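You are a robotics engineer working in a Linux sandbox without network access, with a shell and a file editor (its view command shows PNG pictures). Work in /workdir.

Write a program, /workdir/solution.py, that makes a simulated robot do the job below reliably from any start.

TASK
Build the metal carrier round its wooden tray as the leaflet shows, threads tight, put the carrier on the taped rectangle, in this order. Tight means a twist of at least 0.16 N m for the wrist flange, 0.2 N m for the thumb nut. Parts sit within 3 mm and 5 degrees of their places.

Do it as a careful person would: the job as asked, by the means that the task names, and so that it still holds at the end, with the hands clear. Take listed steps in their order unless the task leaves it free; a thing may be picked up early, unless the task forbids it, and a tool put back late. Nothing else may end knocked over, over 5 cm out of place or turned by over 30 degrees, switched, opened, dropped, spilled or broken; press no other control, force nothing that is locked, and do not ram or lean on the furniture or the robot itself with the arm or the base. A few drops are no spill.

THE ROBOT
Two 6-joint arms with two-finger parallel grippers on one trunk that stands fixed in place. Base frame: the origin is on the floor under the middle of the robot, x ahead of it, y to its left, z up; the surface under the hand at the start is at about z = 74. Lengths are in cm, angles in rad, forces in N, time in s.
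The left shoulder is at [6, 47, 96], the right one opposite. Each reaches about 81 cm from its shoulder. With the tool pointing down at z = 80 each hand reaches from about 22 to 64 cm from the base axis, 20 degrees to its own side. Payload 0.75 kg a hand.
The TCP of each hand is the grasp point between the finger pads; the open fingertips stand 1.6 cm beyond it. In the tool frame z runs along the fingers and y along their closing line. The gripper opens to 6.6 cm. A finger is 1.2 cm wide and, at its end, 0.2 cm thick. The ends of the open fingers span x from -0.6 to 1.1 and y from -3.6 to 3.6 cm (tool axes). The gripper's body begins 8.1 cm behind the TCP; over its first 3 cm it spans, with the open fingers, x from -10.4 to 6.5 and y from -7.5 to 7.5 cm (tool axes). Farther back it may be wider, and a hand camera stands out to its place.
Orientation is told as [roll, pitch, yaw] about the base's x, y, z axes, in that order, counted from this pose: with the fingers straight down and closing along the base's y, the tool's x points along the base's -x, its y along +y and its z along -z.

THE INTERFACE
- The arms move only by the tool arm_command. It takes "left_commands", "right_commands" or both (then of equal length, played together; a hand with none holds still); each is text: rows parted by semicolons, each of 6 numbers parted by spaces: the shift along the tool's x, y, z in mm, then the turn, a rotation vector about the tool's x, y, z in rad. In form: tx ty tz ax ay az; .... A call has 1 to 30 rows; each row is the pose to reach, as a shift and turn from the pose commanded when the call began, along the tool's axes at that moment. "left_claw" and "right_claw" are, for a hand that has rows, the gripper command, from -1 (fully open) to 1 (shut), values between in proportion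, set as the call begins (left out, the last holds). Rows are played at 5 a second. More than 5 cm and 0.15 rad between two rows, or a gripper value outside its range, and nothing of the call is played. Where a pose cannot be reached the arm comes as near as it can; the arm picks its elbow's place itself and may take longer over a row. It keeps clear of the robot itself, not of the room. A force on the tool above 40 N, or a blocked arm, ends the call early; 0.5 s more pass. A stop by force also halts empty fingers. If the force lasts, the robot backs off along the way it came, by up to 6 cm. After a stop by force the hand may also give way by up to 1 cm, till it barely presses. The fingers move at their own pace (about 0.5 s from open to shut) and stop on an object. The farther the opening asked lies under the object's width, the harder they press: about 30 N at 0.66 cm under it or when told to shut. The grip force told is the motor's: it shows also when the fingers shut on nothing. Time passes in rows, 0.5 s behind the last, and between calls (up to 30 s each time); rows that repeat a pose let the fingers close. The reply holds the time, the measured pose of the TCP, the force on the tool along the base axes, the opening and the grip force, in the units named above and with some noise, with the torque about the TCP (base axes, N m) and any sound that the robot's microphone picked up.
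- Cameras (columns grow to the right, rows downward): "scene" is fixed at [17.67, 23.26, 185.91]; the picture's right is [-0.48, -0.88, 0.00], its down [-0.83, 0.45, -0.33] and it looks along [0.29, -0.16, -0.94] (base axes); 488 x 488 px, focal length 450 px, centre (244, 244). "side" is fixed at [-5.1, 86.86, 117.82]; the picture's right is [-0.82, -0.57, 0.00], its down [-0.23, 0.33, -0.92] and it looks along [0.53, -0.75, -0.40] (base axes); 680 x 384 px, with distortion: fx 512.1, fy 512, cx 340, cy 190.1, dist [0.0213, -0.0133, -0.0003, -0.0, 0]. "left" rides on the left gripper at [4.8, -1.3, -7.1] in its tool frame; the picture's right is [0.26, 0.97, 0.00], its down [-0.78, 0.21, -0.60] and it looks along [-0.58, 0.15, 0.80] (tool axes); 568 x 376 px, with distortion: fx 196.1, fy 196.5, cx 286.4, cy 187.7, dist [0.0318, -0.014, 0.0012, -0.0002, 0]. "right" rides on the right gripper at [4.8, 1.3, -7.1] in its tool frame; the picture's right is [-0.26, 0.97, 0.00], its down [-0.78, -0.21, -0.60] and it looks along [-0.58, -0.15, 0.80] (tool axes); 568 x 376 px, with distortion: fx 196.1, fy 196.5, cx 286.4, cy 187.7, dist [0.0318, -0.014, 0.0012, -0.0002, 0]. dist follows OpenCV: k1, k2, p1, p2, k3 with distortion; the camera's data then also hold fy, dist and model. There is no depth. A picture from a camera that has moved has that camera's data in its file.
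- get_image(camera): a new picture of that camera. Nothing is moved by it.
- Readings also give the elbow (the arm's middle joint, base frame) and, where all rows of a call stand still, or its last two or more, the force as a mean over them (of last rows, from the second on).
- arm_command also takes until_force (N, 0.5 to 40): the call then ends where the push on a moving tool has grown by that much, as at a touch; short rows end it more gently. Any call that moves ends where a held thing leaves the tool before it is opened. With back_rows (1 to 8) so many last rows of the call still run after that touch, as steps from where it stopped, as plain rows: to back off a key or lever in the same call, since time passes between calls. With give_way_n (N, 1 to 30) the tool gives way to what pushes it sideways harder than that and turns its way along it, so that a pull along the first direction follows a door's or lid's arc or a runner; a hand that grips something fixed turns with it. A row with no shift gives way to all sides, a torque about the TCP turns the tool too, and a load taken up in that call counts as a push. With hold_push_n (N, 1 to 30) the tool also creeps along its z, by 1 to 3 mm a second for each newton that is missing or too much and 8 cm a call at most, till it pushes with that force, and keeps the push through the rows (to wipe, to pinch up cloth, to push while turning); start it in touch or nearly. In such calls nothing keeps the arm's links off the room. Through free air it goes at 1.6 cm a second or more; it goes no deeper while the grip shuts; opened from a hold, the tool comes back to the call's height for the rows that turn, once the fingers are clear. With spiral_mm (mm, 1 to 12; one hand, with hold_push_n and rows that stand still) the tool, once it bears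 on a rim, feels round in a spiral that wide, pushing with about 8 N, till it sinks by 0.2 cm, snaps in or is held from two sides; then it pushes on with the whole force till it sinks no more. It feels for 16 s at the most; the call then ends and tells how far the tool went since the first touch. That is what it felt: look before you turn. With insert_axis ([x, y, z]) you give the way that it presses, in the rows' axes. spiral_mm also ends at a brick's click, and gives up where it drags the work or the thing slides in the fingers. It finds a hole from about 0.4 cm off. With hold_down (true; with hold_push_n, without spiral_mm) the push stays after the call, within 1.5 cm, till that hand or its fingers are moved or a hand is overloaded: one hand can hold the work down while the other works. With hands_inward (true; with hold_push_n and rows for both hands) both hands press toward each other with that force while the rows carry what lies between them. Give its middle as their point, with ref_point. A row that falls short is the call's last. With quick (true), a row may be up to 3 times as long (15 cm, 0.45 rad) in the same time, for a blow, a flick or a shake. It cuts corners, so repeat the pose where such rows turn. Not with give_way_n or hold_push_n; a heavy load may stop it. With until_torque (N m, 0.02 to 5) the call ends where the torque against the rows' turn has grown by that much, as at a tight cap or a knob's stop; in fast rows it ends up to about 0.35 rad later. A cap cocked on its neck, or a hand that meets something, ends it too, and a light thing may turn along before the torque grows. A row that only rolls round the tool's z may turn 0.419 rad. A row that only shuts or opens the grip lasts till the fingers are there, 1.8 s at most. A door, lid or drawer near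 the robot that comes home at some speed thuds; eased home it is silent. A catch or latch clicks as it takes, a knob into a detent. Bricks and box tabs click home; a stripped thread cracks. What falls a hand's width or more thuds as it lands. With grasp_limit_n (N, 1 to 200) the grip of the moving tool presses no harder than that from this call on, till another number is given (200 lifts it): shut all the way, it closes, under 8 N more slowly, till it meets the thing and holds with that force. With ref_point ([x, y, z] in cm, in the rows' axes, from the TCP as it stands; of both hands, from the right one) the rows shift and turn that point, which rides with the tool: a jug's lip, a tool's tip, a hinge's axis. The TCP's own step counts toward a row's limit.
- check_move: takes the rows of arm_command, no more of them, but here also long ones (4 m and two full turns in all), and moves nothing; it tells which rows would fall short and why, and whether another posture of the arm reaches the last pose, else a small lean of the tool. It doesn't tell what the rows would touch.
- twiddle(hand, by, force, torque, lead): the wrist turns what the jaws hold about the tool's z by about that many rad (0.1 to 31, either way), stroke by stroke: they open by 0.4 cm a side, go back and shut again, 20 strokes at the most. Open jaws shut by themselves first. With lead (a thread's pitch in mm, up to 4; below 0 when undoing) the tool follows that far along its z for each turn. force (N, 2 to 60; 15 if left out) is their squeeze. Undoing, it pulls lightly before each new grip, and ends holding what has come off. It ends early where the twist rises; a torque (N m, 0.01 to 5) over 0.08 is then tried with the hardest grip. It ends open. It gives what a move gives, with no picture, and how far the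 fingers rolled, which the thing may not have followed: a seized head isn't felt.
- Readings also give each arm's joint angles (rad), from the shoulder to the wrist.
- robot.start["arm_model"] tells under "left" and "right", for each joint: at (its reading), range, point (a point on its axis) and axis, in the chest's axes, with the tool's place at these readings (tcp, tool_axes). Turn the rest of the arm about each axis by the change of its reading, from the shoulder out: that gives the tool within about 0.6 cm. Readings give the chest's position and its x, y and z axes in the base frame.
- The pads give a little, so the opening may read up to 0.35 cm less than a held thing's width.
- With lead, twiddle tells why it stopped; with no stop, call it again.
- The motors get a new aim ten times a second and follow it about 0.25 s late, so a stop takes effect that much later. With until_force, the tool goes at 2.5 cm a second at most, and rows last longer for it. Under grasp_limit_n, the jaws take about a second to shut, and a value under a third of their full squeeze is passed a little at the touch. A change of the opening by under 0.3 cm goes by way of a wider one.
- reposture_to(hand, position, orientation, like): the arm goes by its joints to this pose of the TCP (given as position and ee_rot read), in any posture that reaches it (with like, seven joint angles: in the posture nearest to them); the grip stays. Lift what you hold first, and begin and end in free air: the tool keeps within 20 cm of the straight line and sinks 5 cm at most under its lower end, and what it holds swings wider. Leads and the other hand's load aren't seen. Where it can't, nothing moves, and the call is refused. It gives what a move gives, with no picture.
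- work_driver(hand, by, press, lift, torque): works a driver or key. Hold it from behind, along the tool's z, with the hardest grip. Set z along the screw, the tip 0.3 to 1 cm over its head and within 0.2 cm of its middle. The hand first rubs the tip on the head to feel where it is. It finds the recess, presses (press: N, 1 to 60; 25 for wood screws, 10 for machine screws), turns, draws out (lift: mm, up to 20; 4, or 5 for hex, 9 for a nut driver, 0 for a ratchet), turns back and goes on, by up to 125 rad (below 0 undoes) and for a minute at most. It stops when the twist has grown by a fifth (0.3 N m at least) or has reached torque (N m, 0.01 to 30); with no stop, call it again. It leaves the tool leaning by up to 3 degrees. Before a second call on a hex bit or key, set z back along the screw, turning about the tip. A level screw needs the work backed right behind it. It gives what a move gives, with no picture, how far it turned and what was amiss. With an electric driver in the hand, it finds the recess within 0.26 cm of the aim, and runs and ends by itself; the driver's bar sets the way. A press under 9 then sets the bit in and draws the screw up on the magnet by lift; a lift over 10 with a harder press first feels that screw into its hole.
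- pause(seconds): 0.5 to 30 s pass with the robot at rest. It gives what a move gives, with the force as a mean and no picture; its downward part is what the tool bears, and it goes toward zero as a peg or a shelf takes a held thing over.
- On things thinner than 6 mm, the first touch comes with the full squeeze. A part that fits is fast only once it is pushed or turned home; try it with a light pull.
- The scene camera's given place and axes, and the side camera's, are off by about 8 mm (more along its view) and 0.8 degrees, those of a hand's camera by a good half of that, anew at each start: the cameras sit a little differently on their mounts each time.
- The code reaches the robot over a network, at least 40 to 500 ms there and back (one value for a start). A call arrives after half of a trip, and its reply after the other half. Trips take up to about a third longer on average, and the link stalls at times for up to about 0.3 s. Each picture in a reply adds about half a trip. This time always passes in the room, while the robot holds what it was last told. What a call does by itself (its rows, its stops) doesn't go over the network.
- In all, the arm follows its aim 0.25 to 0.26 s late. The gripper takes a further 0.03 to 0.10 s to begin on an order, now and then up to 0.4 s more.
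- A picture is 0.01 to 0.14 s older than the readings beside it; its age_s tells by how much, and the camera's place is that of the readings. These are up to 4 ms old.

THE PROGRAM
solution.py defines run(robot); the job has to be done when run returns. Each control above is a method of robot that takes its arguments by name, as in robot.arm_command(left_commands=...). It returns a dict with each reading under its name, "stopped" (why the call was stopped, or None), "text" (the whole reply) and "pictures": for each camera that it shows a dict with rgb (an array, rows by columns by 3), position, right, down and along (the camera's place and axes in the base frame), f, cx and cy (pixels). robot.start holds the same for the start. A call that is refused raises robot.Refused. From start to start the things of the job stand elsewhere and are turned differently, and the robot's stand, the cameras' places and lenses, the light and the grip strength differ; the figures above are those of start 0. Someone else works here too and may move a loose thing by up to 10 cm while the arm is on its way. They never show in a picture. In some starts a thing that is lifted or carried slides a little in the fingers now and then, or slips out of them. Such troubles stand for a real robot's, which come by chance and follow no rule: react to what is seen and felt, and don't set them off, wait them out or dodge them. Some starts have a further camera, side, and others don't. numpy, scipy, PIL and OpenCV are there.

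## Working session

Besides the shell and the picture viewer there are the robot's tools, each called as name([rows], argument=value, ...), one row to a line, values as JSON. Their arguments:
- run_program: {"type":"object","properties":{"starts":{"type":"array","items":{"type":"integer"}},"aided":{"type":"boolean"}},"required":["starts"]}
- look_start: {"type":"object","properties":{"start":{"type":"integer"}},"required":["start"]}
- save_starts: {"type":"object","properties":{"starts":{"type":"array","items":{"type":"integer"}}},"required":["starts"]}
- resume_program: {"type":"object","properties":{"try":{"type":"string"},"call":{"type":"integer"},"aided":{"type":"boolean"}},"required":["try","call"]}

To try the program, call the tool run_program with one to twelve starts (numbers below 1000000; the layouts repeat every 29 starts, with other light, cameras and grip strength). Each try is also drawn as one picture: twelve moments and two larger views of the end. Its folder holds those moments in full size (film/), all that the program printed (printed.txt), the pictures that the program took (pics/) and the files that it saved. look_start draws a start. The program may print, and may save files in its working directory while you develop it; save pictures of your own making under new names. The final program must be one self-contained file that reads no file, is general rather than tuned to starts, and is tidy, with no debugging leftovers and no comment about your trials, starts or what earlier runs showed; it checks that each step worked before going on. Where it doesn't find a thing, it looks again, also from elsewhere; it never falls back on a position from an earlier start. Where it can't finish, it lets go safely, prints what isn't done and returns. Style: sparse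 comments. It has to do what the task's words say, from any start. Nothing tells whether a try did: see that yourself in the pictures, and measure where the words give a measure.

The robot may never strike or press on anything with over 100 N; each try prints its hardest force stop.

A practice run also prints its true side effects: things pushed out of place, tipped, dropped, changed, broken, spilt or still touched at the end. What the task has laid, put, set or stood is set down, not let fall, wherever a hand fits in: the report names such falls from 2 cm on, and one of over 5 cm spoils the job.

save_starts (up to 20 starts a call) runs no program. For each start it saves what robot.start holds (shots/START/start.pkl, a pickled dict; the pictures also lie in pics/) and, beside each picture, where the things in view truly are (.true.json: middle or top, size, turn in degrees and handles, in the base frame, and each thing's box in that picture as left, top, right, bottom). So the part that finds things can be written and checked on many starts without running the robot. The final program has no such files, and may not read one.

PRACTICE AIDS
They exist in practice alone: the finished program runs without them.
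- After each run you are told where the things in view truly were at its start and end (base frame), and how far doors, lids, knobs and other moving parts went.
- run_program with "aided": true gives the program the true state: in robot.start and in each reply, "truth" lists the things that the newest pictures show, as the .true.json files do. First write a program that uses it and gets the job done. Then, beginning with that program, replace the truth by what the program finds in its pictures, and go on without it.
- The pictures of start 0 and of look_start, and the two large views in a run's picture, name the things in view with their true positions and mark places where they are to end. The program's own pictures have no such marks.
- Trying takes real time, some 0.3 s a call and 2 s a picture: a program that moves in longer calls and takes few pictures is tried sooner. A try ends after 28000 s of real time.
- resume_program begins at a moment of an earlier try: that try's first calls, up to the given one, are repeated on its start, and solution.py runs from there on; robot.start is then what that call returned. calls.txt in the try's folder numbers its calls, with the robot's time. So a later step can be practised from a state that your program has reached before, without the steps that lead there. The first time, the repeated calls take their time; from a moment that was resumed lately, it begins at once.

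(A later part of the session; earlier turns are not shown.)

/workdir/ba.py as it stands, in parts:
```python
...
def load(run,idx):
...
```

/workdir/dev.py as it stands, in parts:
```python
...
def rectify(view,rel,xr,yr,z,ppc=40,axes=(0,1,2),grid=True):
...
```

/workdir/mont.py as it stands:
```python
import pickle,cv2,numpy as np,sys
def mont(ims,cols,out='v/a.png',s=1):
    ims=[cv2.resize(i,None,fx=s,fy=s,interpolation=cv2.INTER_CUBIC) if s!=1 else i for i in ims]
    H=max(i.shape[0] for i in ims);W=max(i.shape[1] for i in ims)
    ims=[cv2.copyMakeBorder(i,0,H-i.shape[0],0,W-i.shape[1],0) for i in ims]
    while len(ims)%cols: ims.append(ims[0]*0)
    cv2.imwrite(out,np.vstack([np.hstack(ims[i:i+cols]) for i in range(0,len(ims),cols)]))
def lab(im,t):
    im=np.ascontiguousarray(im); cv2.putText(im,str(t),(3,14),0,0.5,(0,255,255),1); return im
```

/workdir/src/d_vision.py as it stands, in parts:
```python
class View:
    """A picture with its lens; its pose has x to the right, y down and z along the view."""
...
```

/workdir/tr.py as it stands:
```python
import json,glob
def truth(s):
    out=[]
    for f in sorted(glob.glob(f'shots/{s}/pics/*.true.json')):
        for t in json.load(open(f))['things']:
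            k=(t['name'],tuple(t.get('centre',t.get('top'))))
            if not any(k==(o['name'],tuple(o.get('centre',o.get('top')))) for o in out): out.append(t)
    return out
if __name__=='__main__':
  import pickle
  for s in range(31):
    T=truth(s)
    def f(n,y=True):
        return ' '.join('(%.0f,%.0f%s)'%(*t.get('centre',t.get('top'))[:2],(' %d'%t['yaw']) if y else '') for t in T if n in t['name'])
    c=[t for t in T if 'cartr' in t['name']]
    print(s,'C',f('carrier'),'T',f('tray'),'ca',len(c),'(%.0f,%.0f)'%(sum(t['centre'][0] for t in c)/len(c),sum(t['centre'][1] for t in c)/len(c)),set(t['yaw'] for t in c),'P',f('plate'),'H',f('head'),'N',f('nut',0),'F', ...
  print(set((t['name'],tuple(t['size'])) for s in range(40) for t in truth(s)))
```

View /workdir/v/a.png

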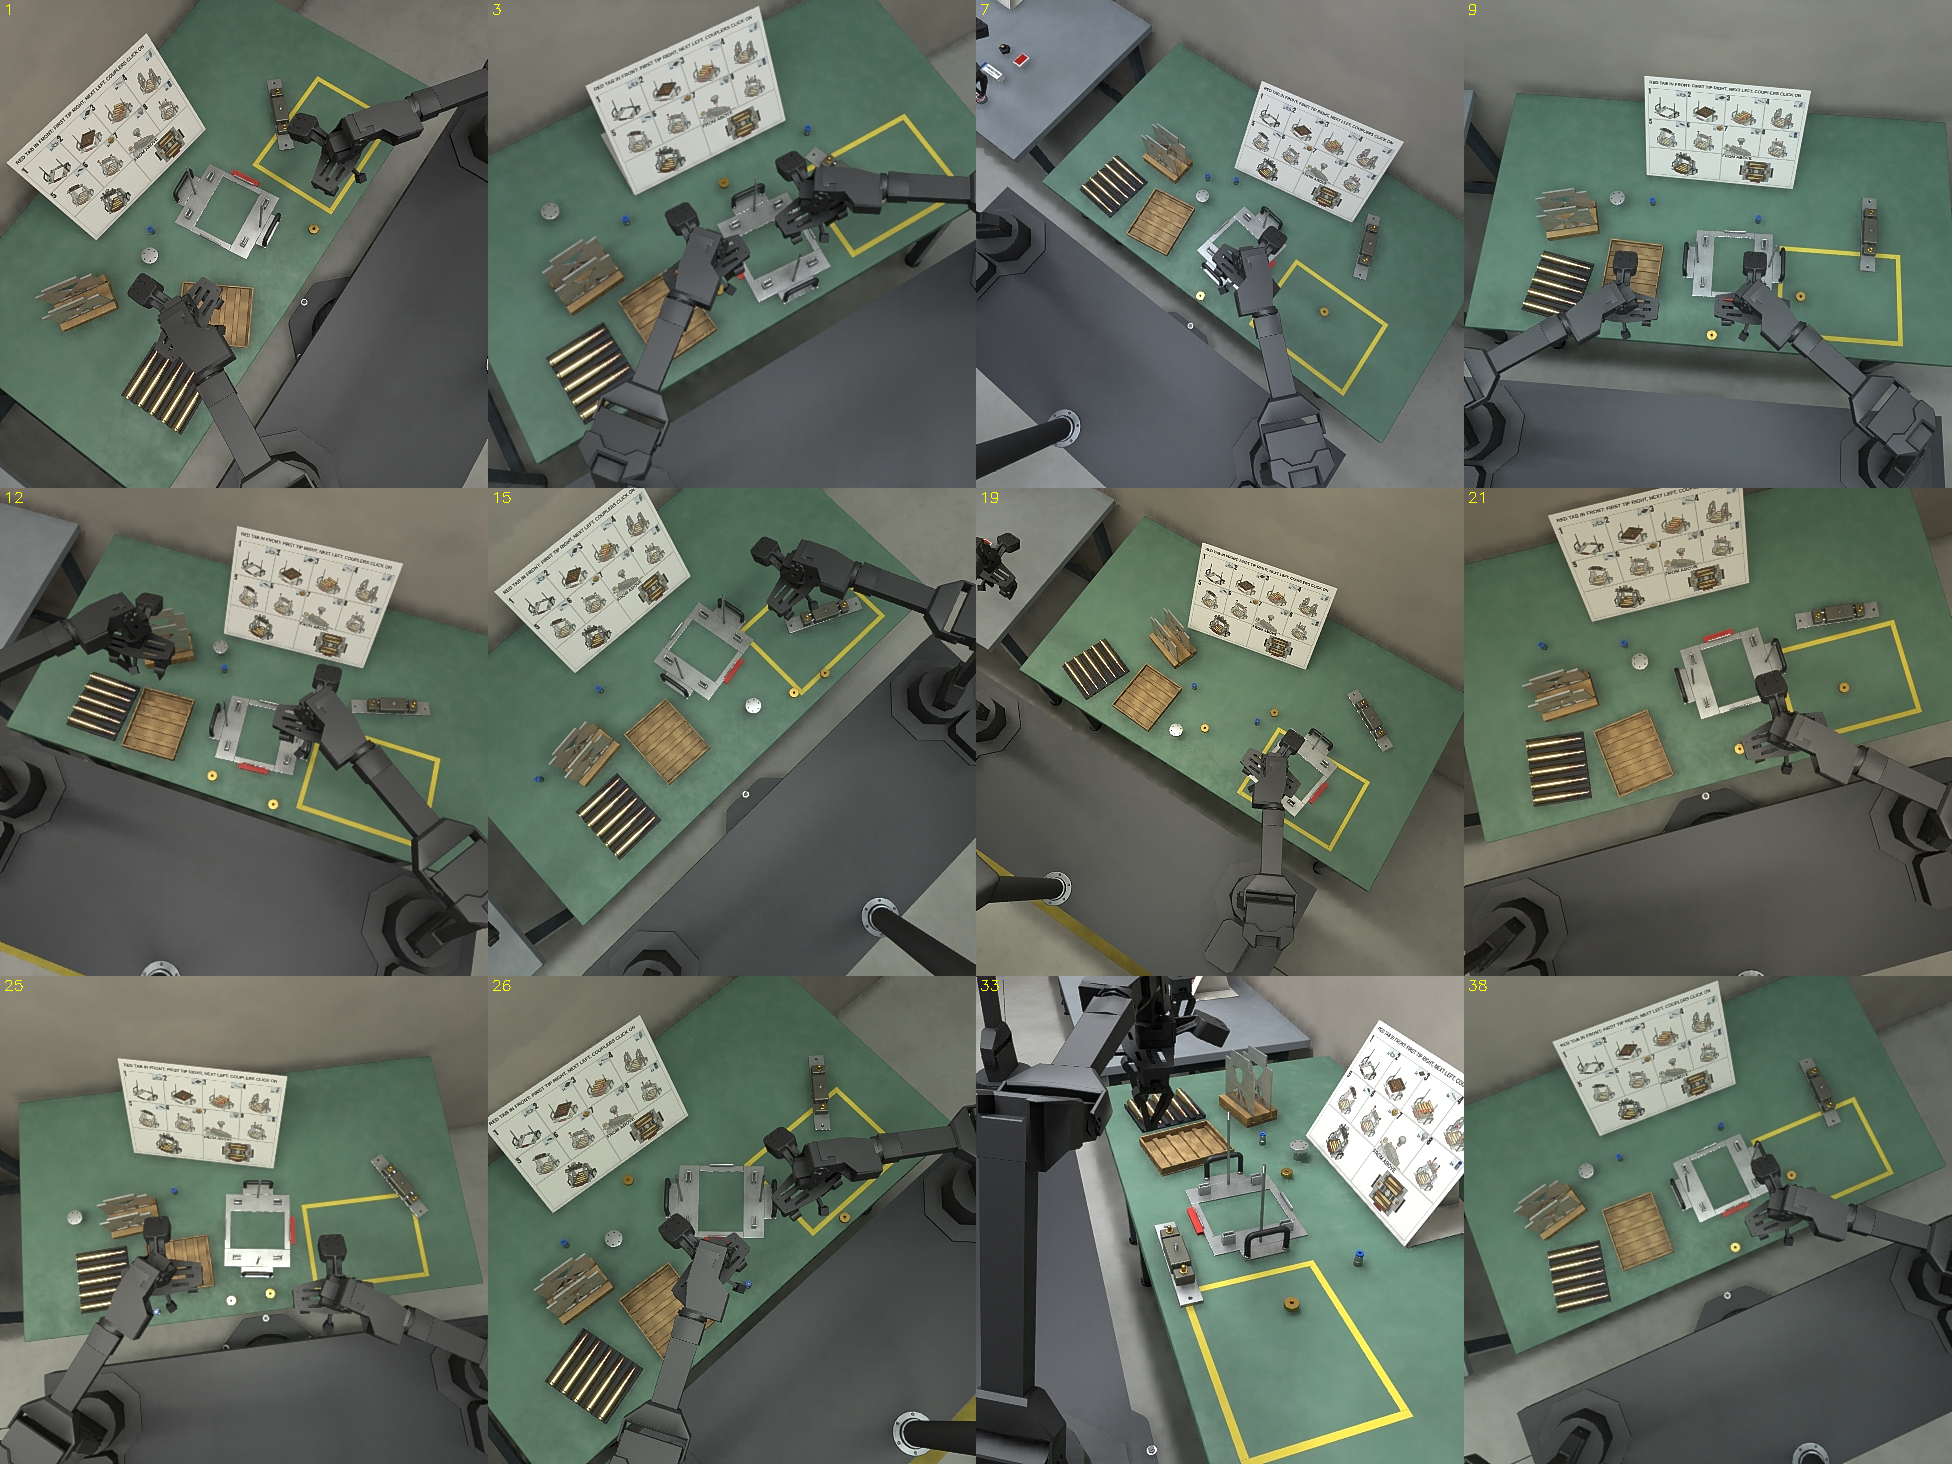

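```bash
cd /workdir && cat > t3.py <<'E'
from dev import *
from tr import truth
ims=[]
for s in range(40):
    st=pickle.load(open(f'shots/{s}/start.pkl','rb')); p=st['pictures']['scene']
    if p['along'][2]>-.88 or 'side' not in st['pictures']: print(s,np.round(p['position']),np.round(p['along'],2),p['f'],list(st['pictures']))
    if s in(2,7,9,12,19,25):
        v=View(p); ims.append(lab(rectify(v,v.told.inv,(10,115),(-90,90),74,4,grid=False),s))
        for x in range(20,115,10):
            for y in range(-80,90,10): cv2.drawMarker(ims[-1],(int((x-10)*4),int((90-y)*4)),(255,0,255),0,4 if y and x!=50 else 9)
        print(s,[t['top'] for t in truth(s) if 'rect' in t['name']])
    print(s,np.round(st['left_position']),np.round(st['left_ee_rot'],1),np.round(st['right_position']),np.round(st['right_ee_rot'],1)) if s<16 else 0
mont(ims,3)
E
python t3.py
```

```text
0 [ 35.  22. 106.] [0. 0. 0.] [35. -5. 96.] [-0.  0.  0.]
1 [ 39.  31. 100.] [0. 0. 0.] [ 34. -11.  99.] [-0.  0.  0.]
2 [[42.5, -28.5, 74.0]]
2 [ 36.  21. 104.] [ 0.  0. -0.] [ 33. -12. 103.] [-0.  0.  0.]
3 [ 33.  13. 103.] [0. 0. 0.] [ 34. -10.  99.] [-0.  0.  0.]
4 [ 33.  30. 103.] [0. 0. 0.] [35. -3. 96.] [-0.  0.  0.]
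5 [ 35.  23. 106.] [0. 0. 0.] [ 33. -11. 100.] [-0.  0.  0.]
6 [ 35.   7. 103.] [0. 0. 0.] [ 36. -22. 106.] [-0.  0.  0.]
7 [[42.5, -38.5, 74.0]]
7 [ 33.  72. 106.] [-0.  0.  0.] [ 32. -15. 104.] [-0.  0.  0.]
8 [ 33.  12. 105.] [0. 0. 0.] [ 28.  -9. 107.] [-0.  0.  0.]
9 [[47.5, -38.5, 74.0]]
9 [33. 14. 99.] [0. 0. 0.] [ 33. -13. 102.] [-0.  0.  0.]
10 [ 32.  15. 106.] [0. 0. 0.] [ 37. -19. 100.] [-0.  0.  0.]
11 [ 34.  11. 100.] [ 0.  0. -0.] [ 36. -21. 105.] [-0.  0.  0.]
12 [[37.5, -33.5, 74.0]]
12 [38. 24. 99.] [0. 0. 0.] [ 32. -14. 102.] [-0.  0.  0.]
13 [ 33.  72. 105.] [-0.  0.  0.] [ 32. -16. 107.] [-0.  0.  0.]
14 [ 33.  12. 101.] [ 0.  0. -0.] [ 26. -12. 108.] [-0.  0.  0.]
15 [38. 65. 95.] [-0.  0.  0.] [ 44. -34. 100.] [-0.  0.  0.]
19 [[42.5, -43.5, 74.0]]
25 [[42.5, -28.5, 74.0]]
28 [ 49. 104. 155.] [-0.01 -0.81 -0.59] 622.1 ['scene', 'right', 'left', 'side']
33 [ 17. -78. 144.] [ 0.23  0.74 -0.64] 562.7 ['scene', 'right', 'left', 'side']
36 [ 46.  78. 149.] [-0.11 -0.73 -0.67] 460.9 ['scene', 'right', 'left', 'side']
```

View /workdir/v/a.png

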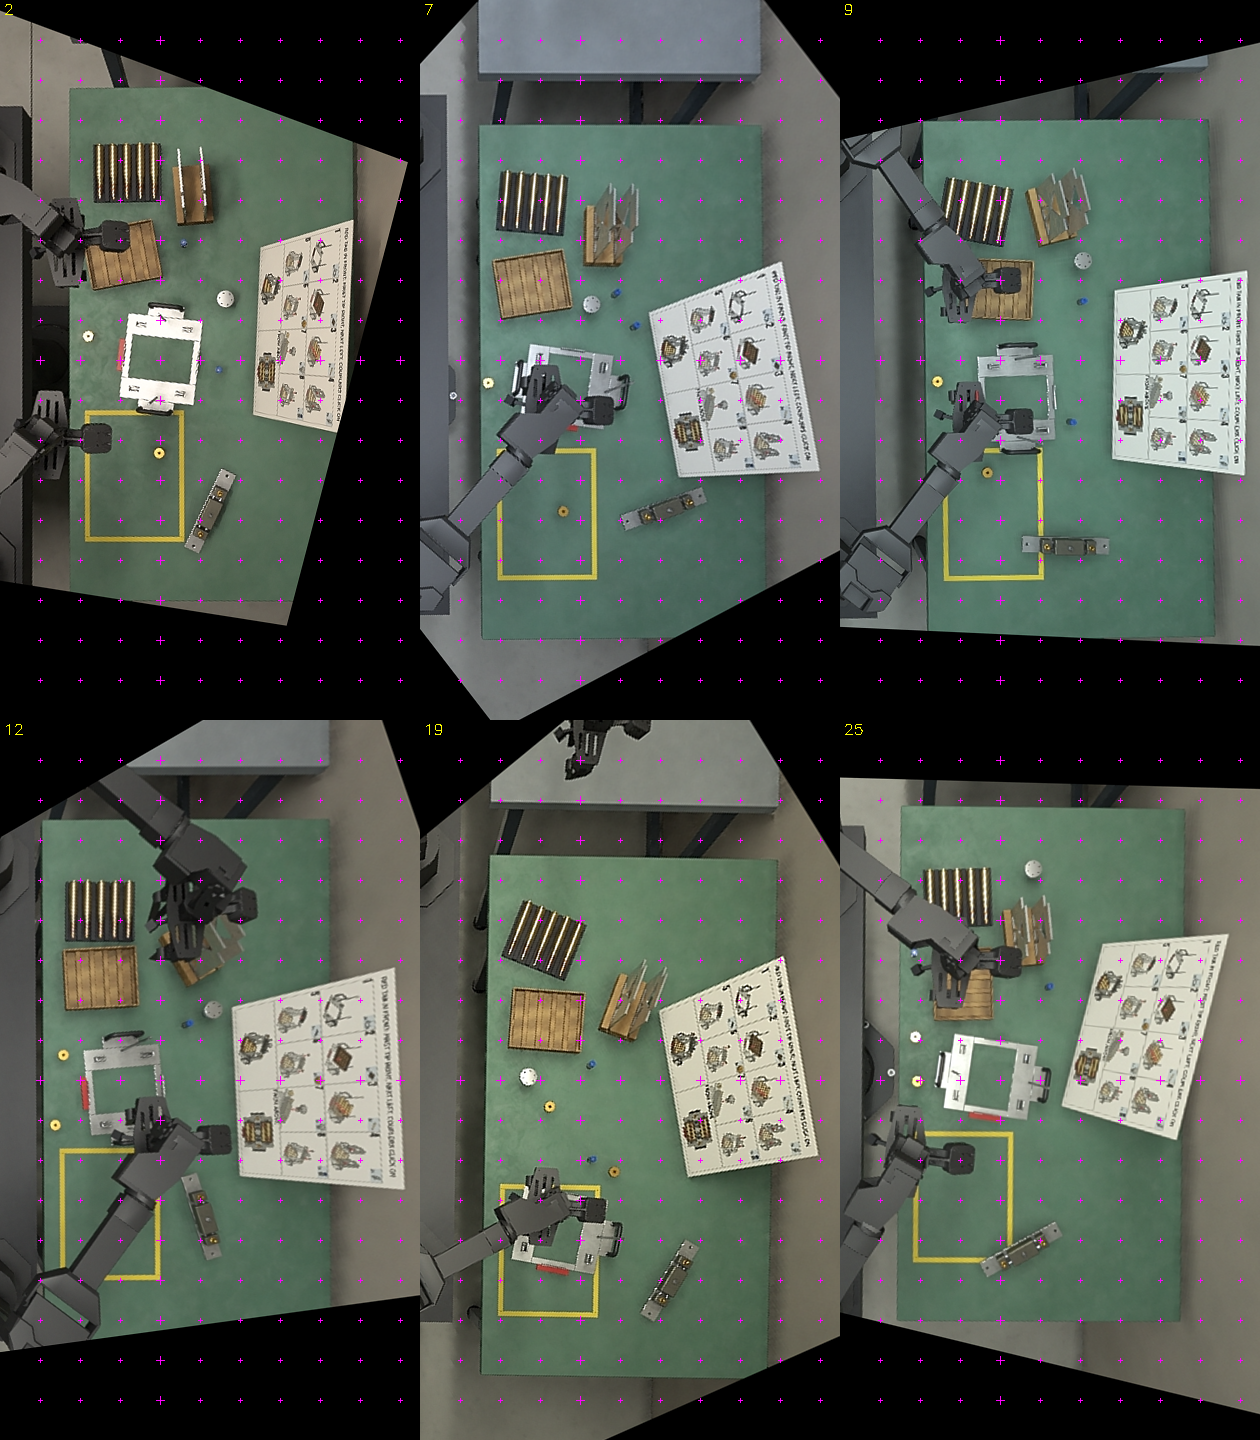

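```bash
cd /workdir && python -c "
import pickle
st=pickle.load(open('shots/0/start.pkl','rb'))
for h in('left','right'):
  m=st['arm_model'][h]
  print({k:v for k,v in m.items() if k!='joints'}); 
  for j in m.get('joints',[]): print(j)
print({k:v for k,v in st['pictures']['left'].items() if k!='rgb'})
" | cut -c1-600
mkdir -p old && cp -r src old/ && cp dev.py ba.py pm.py old/
cat > src/a_geom.py <<'E'
"""Builds the cartridge carrier as its leaflet shows and puts it on the taped rectangle."""
import functools
import itertools

import cv2
import numpy as np
from scipy.spatial import ConvexHull
from scipy.spatial.transform import Rotation

TABLE = 74.0
I3 = np.eye(3)
EX, EY, EZ = I3
DOWN = np.diag([-1.0, 1.0, -1.0])
PI = np.pi
norm = np.linalg.norm
rng = np.random.default_rng(0)


class Trouble(Exception):
    """A step did not work out."""


# ---------------------------------------------------------------- geometry

def vec(*a):
    return np.array(a, float)


def grid(*axes):
    return np.stack(np.meshgrid(*axes, indexing="ij"), -1).reshape(-1, len(axes)).astype(float)


def unit(v):
    return v / (norm(v, axis=-1, keepdims=True) + 1e-12)


def wrap(a, period=2 * PI):
    return (a + period / 2) % period - period / 2


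CROSS = np.array([np.cross(e, I3).T for e in I3])


def skew(v):
    return (v @ CROSS.reshape(3, 9)).reshape(v.shape + (3,))


def exp(w):
    w = np.asarray(w, float)
    a = np.sqrt((w * w).sum(-1))[..., None, None] + 1e-12
    K = skew(w) / a
    return I3 + np.sin(a) * K + (1 - np.cos(a)) * K @ K


def log(R):
    return Rotation.from_matrix(R).as_rotvec()


def turn(axis, a):
    a = np.asarray(a, float)[..., None, None]
    return I3 + np.sin(a) * CROSS[axis] + (1 - np.cos(a)) * (CROSS[axis] @ CROSS[axis])


Rx, Ry, Rz = (functools.partial(turn, axis) for axis in range(3))


class Pose:
    """A place with a rotation, or an array of them."""

    def __init__(self, p=(0, 0, 0), R=I3):
        self.p, self.R = np.asarray(p, float), np.asarray(R, float)
        if self.p.shape[:-1] != self.R.shape[:-2]:
            shape = np.broadcast_shapes(self.p.shape[:-1], self.R.shape[:-2])
            self.p, self.R = np.broadcast_to(self.p, shape + (3,)), np.broadcast_to(self.R, shape + (3, 3))

    def __matmul__(self, o):
        return Pose(self.p + (self.R @ o.p[..., None])[..., 0], self.R @ o.R)

    def __call__(self, pts):
        pts = np.asarray(pts, float)
        return self.R @ pts + self.p if pts.ndim == 1 else pts @ self.R.swapaxes(-1, -2) + self.p[..., None, :]

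    def __getitem__(self, i):
        return Pose(self.p[i], self.R[i])

    @property
    def inv(self):
        back = self.R.swapaxes(-1, -2)
        return Pose(-(back @ self.p[..., None])[..., 0], back)

    @property
    def yaw(self):
        return np.arctan2(self.R[..., 1, 0], self.R[..., 0, 0])

    def shifted(self, d):
        return Pose(self.p + d, self.R)

    def nudged(self, x):
        """Shifted by x[:3] and turned about its own origin by x[3:], in the outer axes."""
        return Pose(self.p + x[..., :3], exp(x[..., 3:]) @ self.R)

    def minus(self, o):
        return np.concatenate([self.p - o.p, log(self.R @ o.R.swapaxes(-1, -2))], -1)


def flat(x, y, yaw=0.0, z=TABLE):
    return Pose(np.stack(np.broadcast_arrays(x, y, z), -1), Rz(yaw))


def both(R):
    """The rotation R for shifts and turns together."""
    return np.kron(np.eye(2), R)


def spread(*sigmas):
    return np.diag(np.square(sigmas))


# ---------------------------------------------------------------- kinematics

SHOULDER = {"left": vec(6, 47, 96), "right": vec(6, -47, 96)}
SIGN = {"left": -1, "right": 1}
UPPER, CRANK, FORE, WRIST = 30.59, 0.196, 30.0, 19.98


def chain(hand, q):
    """Tool pose, and each joint's axis and place, for six joint angles."""
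    s, q = SIGN[hand], np.moveaxis(q, -1, 0)
    R1 = Rz(s * q[0])
    R2 = R1 @ Ry(q[1] + CRANK)
    elbow = SHOULDER[hand] + UPPER * R2[..., 2]
    R3 = R2 @ Ry(q[2] - CRANK)
    wrist = elbow + FORE * R3[..., 2]
    R4 = R3 @ Rz(s * q[3])
    R6 = R4 @ Ry(q[4]) @ Rz(s * q[5])
    shoulder = SHOULDER[hand] + 0 * elbow
    axes = np.stack([s * R1[..., 2], R1[..., 1], R1[..., 1], s * R3[..., 2], R4[..., 1], s * R6[..., 2]], -2)
    return Pose(wrist + WRIST * R6[..., 2], R6), axes, np.stack([shoulder, shoulder, elbow, wrist, wrist, wrist], -2)


def stretch(hand, T):
    return norm(T.p - WRIST * T.R[..., 2] - SHOULDER[hand], axis=-1)


def joints(hand, T):
    s = SIGN[hand]
    x, y, z = np.moveaxis(T.p - WRIST * T.R[..., 2] - SHOULDER[hand], -1, 0)
    bend = np.arccos(np.clip((x * x + y * y + z * z - UPPER ** 2 - FORE ** 2) / (2 * UPPER * FORE), -1, 1))
    az = np.arctan2(y, x)
    up = np.arctan2(np.hypot(x, y), z) - np.arctan2(FORE * np.sin(bend), UPPER + FORE * np.cos(bend))
    M = (Rz(az) @ Ry(up + bend)).swapaxes(-1, -2) @ T.R
    return np.stack([s * az, up - CRANK, bend + CRANK, s * np.arctan2(M[..., 1, 2], M[..., 0, 2]),
                     np.arccos(np.clip(M[..., 2, 2], -1, 1)), s * np.arctan2(M[..., 2, 1], -M[..., 2, 0])], -1)
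E
```

```text
{'at': [0.69918, 0.09338, 0.0, 1.44548, 0.00227, 1.6153, 0.69796], 'range': [[-3.05433, 3.05433], [-1.81514, 1.22173], [0.0, 0.0], [0.03491, 3.10669], [-3.05433, 3.05433], [-1.8326, 2.19911], [-3.05433, 3.05433]], 'point': [[6.0, 47.0, -4.8], [6.0, 47.0, 0.0], [6.0, 47.0, 0.0], [12.68, 41.38, 29.31], [27.98, 28.52, 29.95], [35.63, 22.09, 30.27], [35.51, 22.15, 19.8]], 'axis': [[0.0, 0.0, -1.0], [0.6436, 0.7654, 0.0], [0.0, 0.0, 0.0], [0.6436, 0.7654, 0.0], [-0.765, 0.6432, -0.0319], [0.6436, 0.7654, -0.0022], [0.0111, -0.0064, 0.9999]], 'slides': [False, False, False, False, False, False, Fals
{'at': [0.96237, 0.55973, 0.0, 1.08455, -0.00017, 1.51146, 0.96098], 'range': [[-3.05433, 3.05433], [-1.81514, 1.22173], [0.0, 0.0], [0.03491, 3.10669], [-3.05433, 3.05433], [-1.8326, 2.19911], [-3.05433, 3.05433]], 'point': [[6.0, -47.0, -4.81], [6.0, -47.0, 0.0], [6.0, -47.0, 0.0], [17.99, -29.79, 22.26], [29.39, -13.42, 20.79], [35.09, -5.24, 20.06], [35.01, -5.36, 9.58]], 'axis': [[0.0, 0.0, 1.0], [-0.8206, 0.5716, 0.0], [0.0, 0.0, 0.0], [-0.8206, 0.5716, 0.0], [0.57, 0.8183, -0.0734], [-0.8206, 0.5716, -0.0002], [-0.0079, -0.0116, -0.9999]], 'slides': [False, False, False, False, False, F
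{'position': array([ 30.58,  20.9 , 113.37]), 'right': array([-0.2557,  0.9667,  0.0097]), 'down': array([0.7824, 0.2011, 0.5894]), 'along': array([ 0.5678,  0.1583, -0.8078]), 'f': 196.1, 'cx': 286.4, 'cy': 187.7, 'fy': 196.5, 'dist': array([ 0.0318, -0.014 ,  0.0012, -0.0002,  0.    ]), 'model': 'radial', 'age_s': 0.033}
```

```bash
cd /workdir && python -c "
import pickle,cv2
from mont import *
P=pickle.load(open('runs/004_start6/data.pkl','rb'))['pics']
c=lambda i,x,y,w,s:cv2.resize(P[i]['rgb'][y-w:y+w,x-w:x+w,::-1][::-1,::-1],(480,480),interpolation=cv2.INTER_CUBIC)
mont([c(36,290,125,48,5),c(24,327,252,24,5),c(16,241,181,16,5),c(33,42,56,20,5),c(15,283,137,30,5),c(1,160,58,45,5),c(0,140,76,35,5),c(6,255,190,40,5),c(35,300,105,100,5),c(27,260,300,75,5),c(29,490,230,78,5),c(15,150,290,85,5)],4)
"
```

```text
(no output)
```

View /workdir/v/a.png

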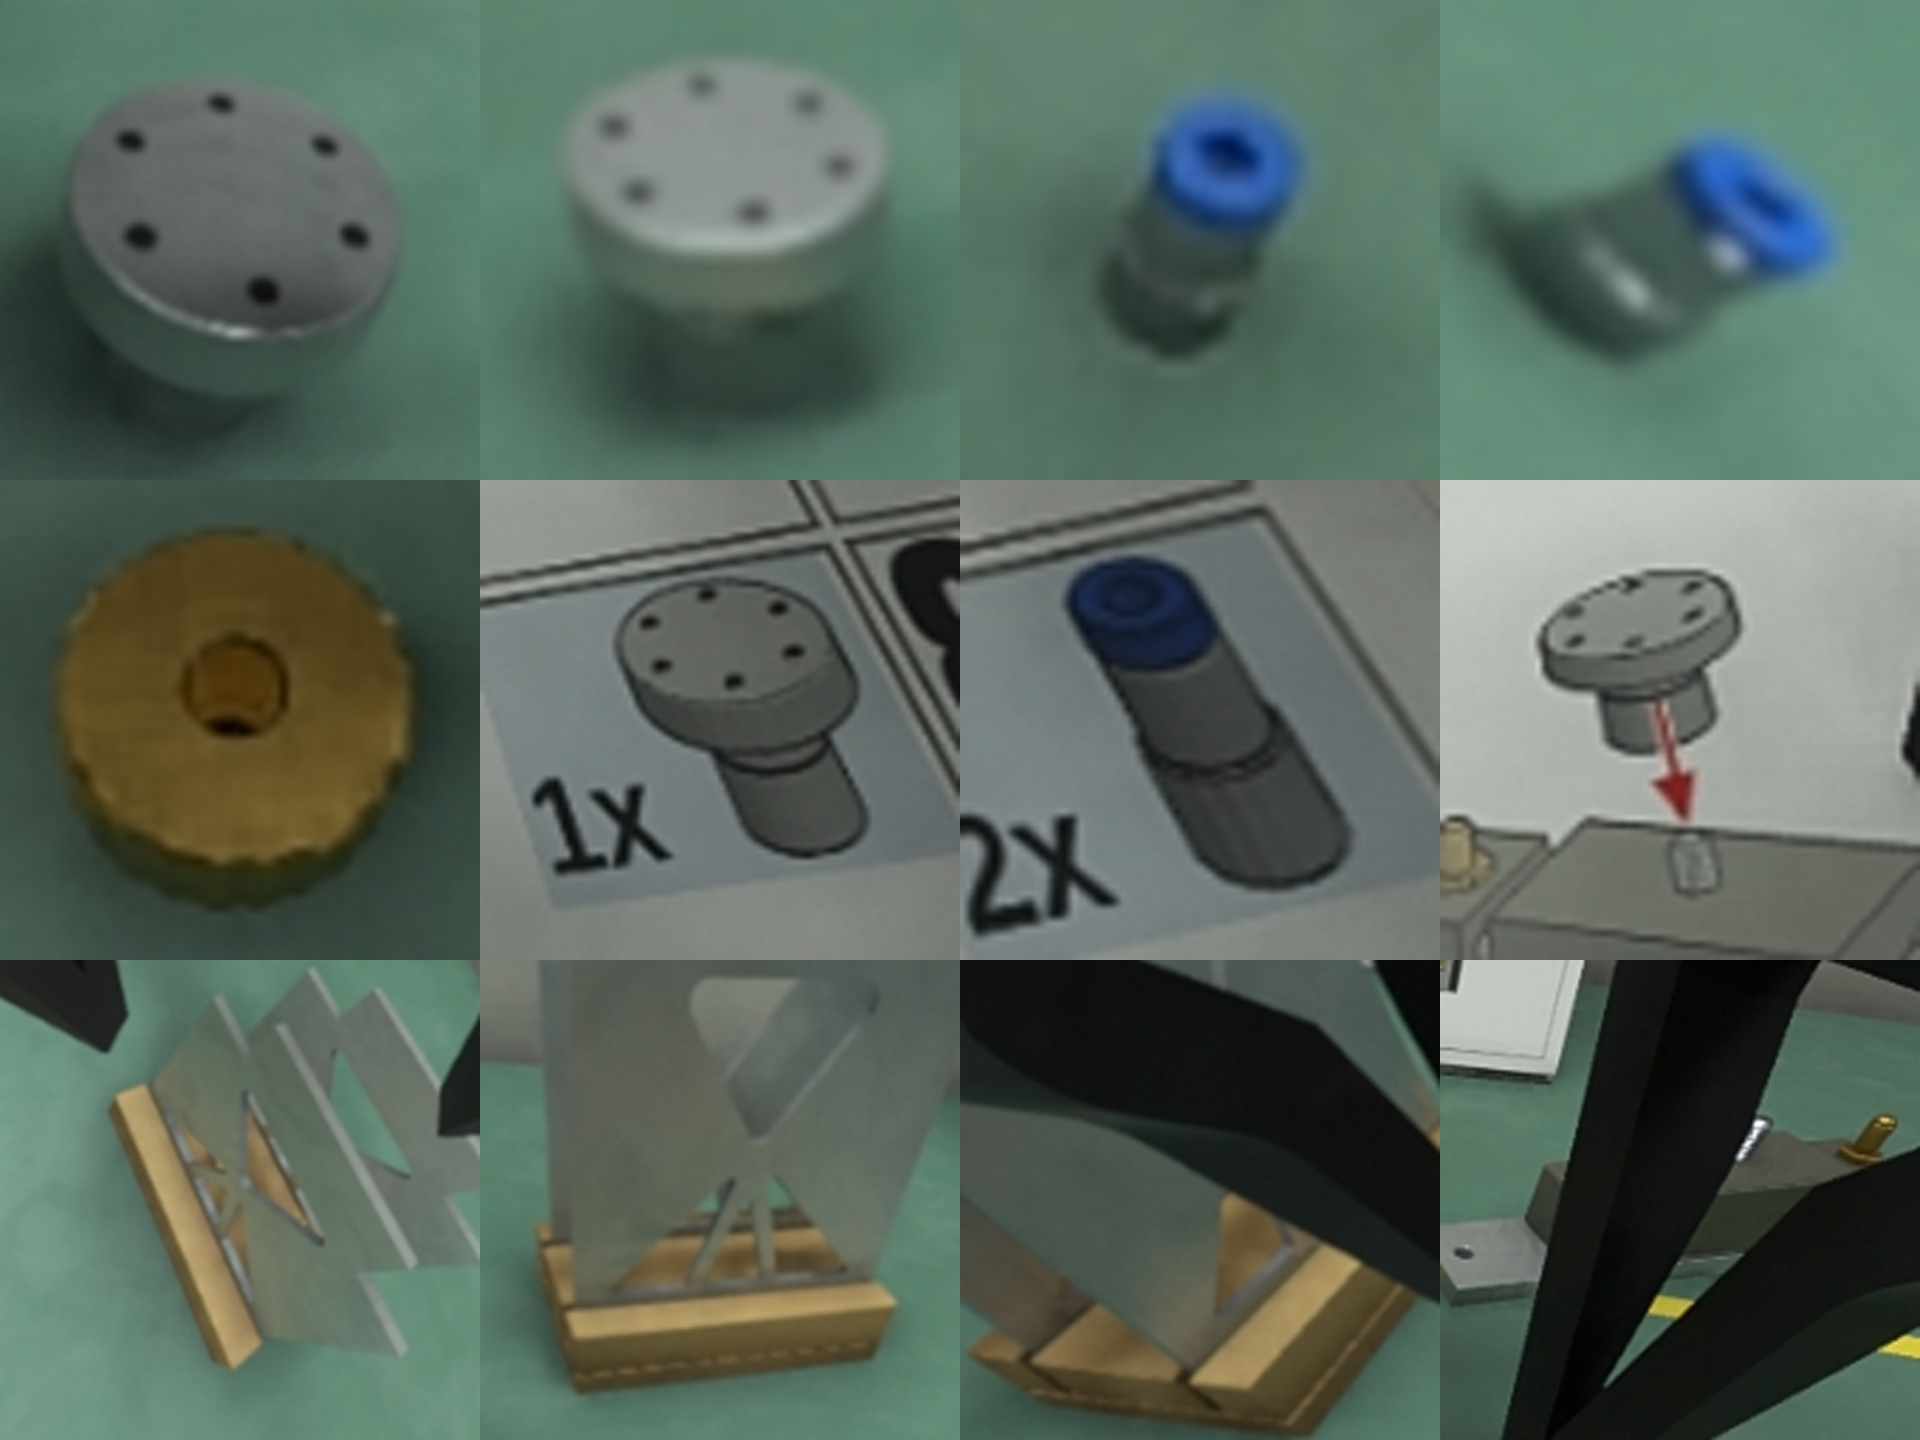

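```bash
cd /workdir && cat > t4.py <<'E'
import pickle
exec(''.join(open(f).read() for f in ['src/a_geom.py','src/d_vision.py']))
np.set_printoptions(precision=2,suppress=True,linewidth=200)
for cam in('scene','left','right'):
  out=[]
  for s in range(40):
    im=pickle.load(open(f'shots/{s}/start.pkl','rb'))['pictures'][cam]['rgb'].astype(float).reshape(-1,3)
    r,g,b=im.T; m=(g>1.15*r)&(g>1.08*b)&(g>50)
    if m.sum()<3000: continue
    x=im[m]; out.append(np.r_[np.median(x,0),np.percentile(x[:,0]/x[:,1],[5,50,95]),np.percentile(x[:,2]/x[:,1],[5,50,95])])
  print(cam,len(out)); print(np.percentile(out,[0,10,50,90,100],axis=0))
from tr import truth
im=np.zeros((700,700,3),np.uint8)
for s in range(0,40):
    p=pickle.load(open(f'shots/{s}/start.pkl','rb'))['pictures']['scene']; x=cv2.GaussianBlur(p['rgb'],(0,0),.7).astype(float).reshape(-1,3)
    r,g,b=x.T; m=(g>1.15*r)&(g>1.08*b)&(g>50); t=np.median(x[m],0); x=x*(vec(.66,1,.78)/(t/t[1])); x=x[x.max(1)>55]
    u=np.log((x[:,0]+5)/(x[:,1]+5)); v=np.log((x[:,2]+5)/(x[:,1]+5))
    im[np.clip(350-v*250,0,699).astype(int),np.clip(350+u*250,0,699).astype(int)]=np.clip(x[:,::-1]*1.3,0,255)
for a in np.arange(-1.25,1.3,.25):
    for b in np.arange(-1.25,1.3,.25): cv2.drawMarker(im,(int(350+a*250),int(350-b*250)),(255,0,255),0,9 if a*b==0 else 4)
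cv2.imwrite('v/a.png',im)
E
python t4.py
```

```text
scene 39
[[ 76.    98.    77.     0.69   0.72   0.76   0.76   0.78   0.8 ]
 [ 79.   102.8   83.8    0.71   0.74   0.79   0.78   0.8    0.83]
 [ 85.   111.    93.     0.74   0.77   0.81   0.81   0.83   0.85]
 [ 98.6  130.6  112.2    0.76   0.79   0.83   0.85   0.87   0.89]
 [114.   146.   128.     0.79   0.82   0.85   0.88   0.9    0.92]]
left 40
[[ 78.   103.    82.     0.67   0.7    0.73   0.76   0.79   0.81]
 [ 82.8  107.    89.7    0.7    0.73   0.78   0.77   0.79   0.82]
 [ 92.5  122.5  102.     0.74   0.78   0.82   0.81   0.83   0.86]
 [117.1  150.   123.2    0.77   0.81   0.85   0.86   0.88   0.91]
 [131.   158.   129.     0.79   0.83   0.86   0.89   0.91   0.92]]
right 40
[[ 68.    89.    73.     0.68   0.71   0.75   0.73   0.74   0.76]
 [ 80.9  104.9   85.     0.71   0.74   0.79   0.76   0.78   0.8 ]
 [ 93.   120.5  100.     0.74   0.77   0.81   0.8    0.83   0.85]
 [112.1  139.3  116.2    0.77   0.8    0.84   0.85   0.87   0.9 ]
 [122.   150.   123.     0.85   0.86   0.87   0.88   0.91   0.92]]
```

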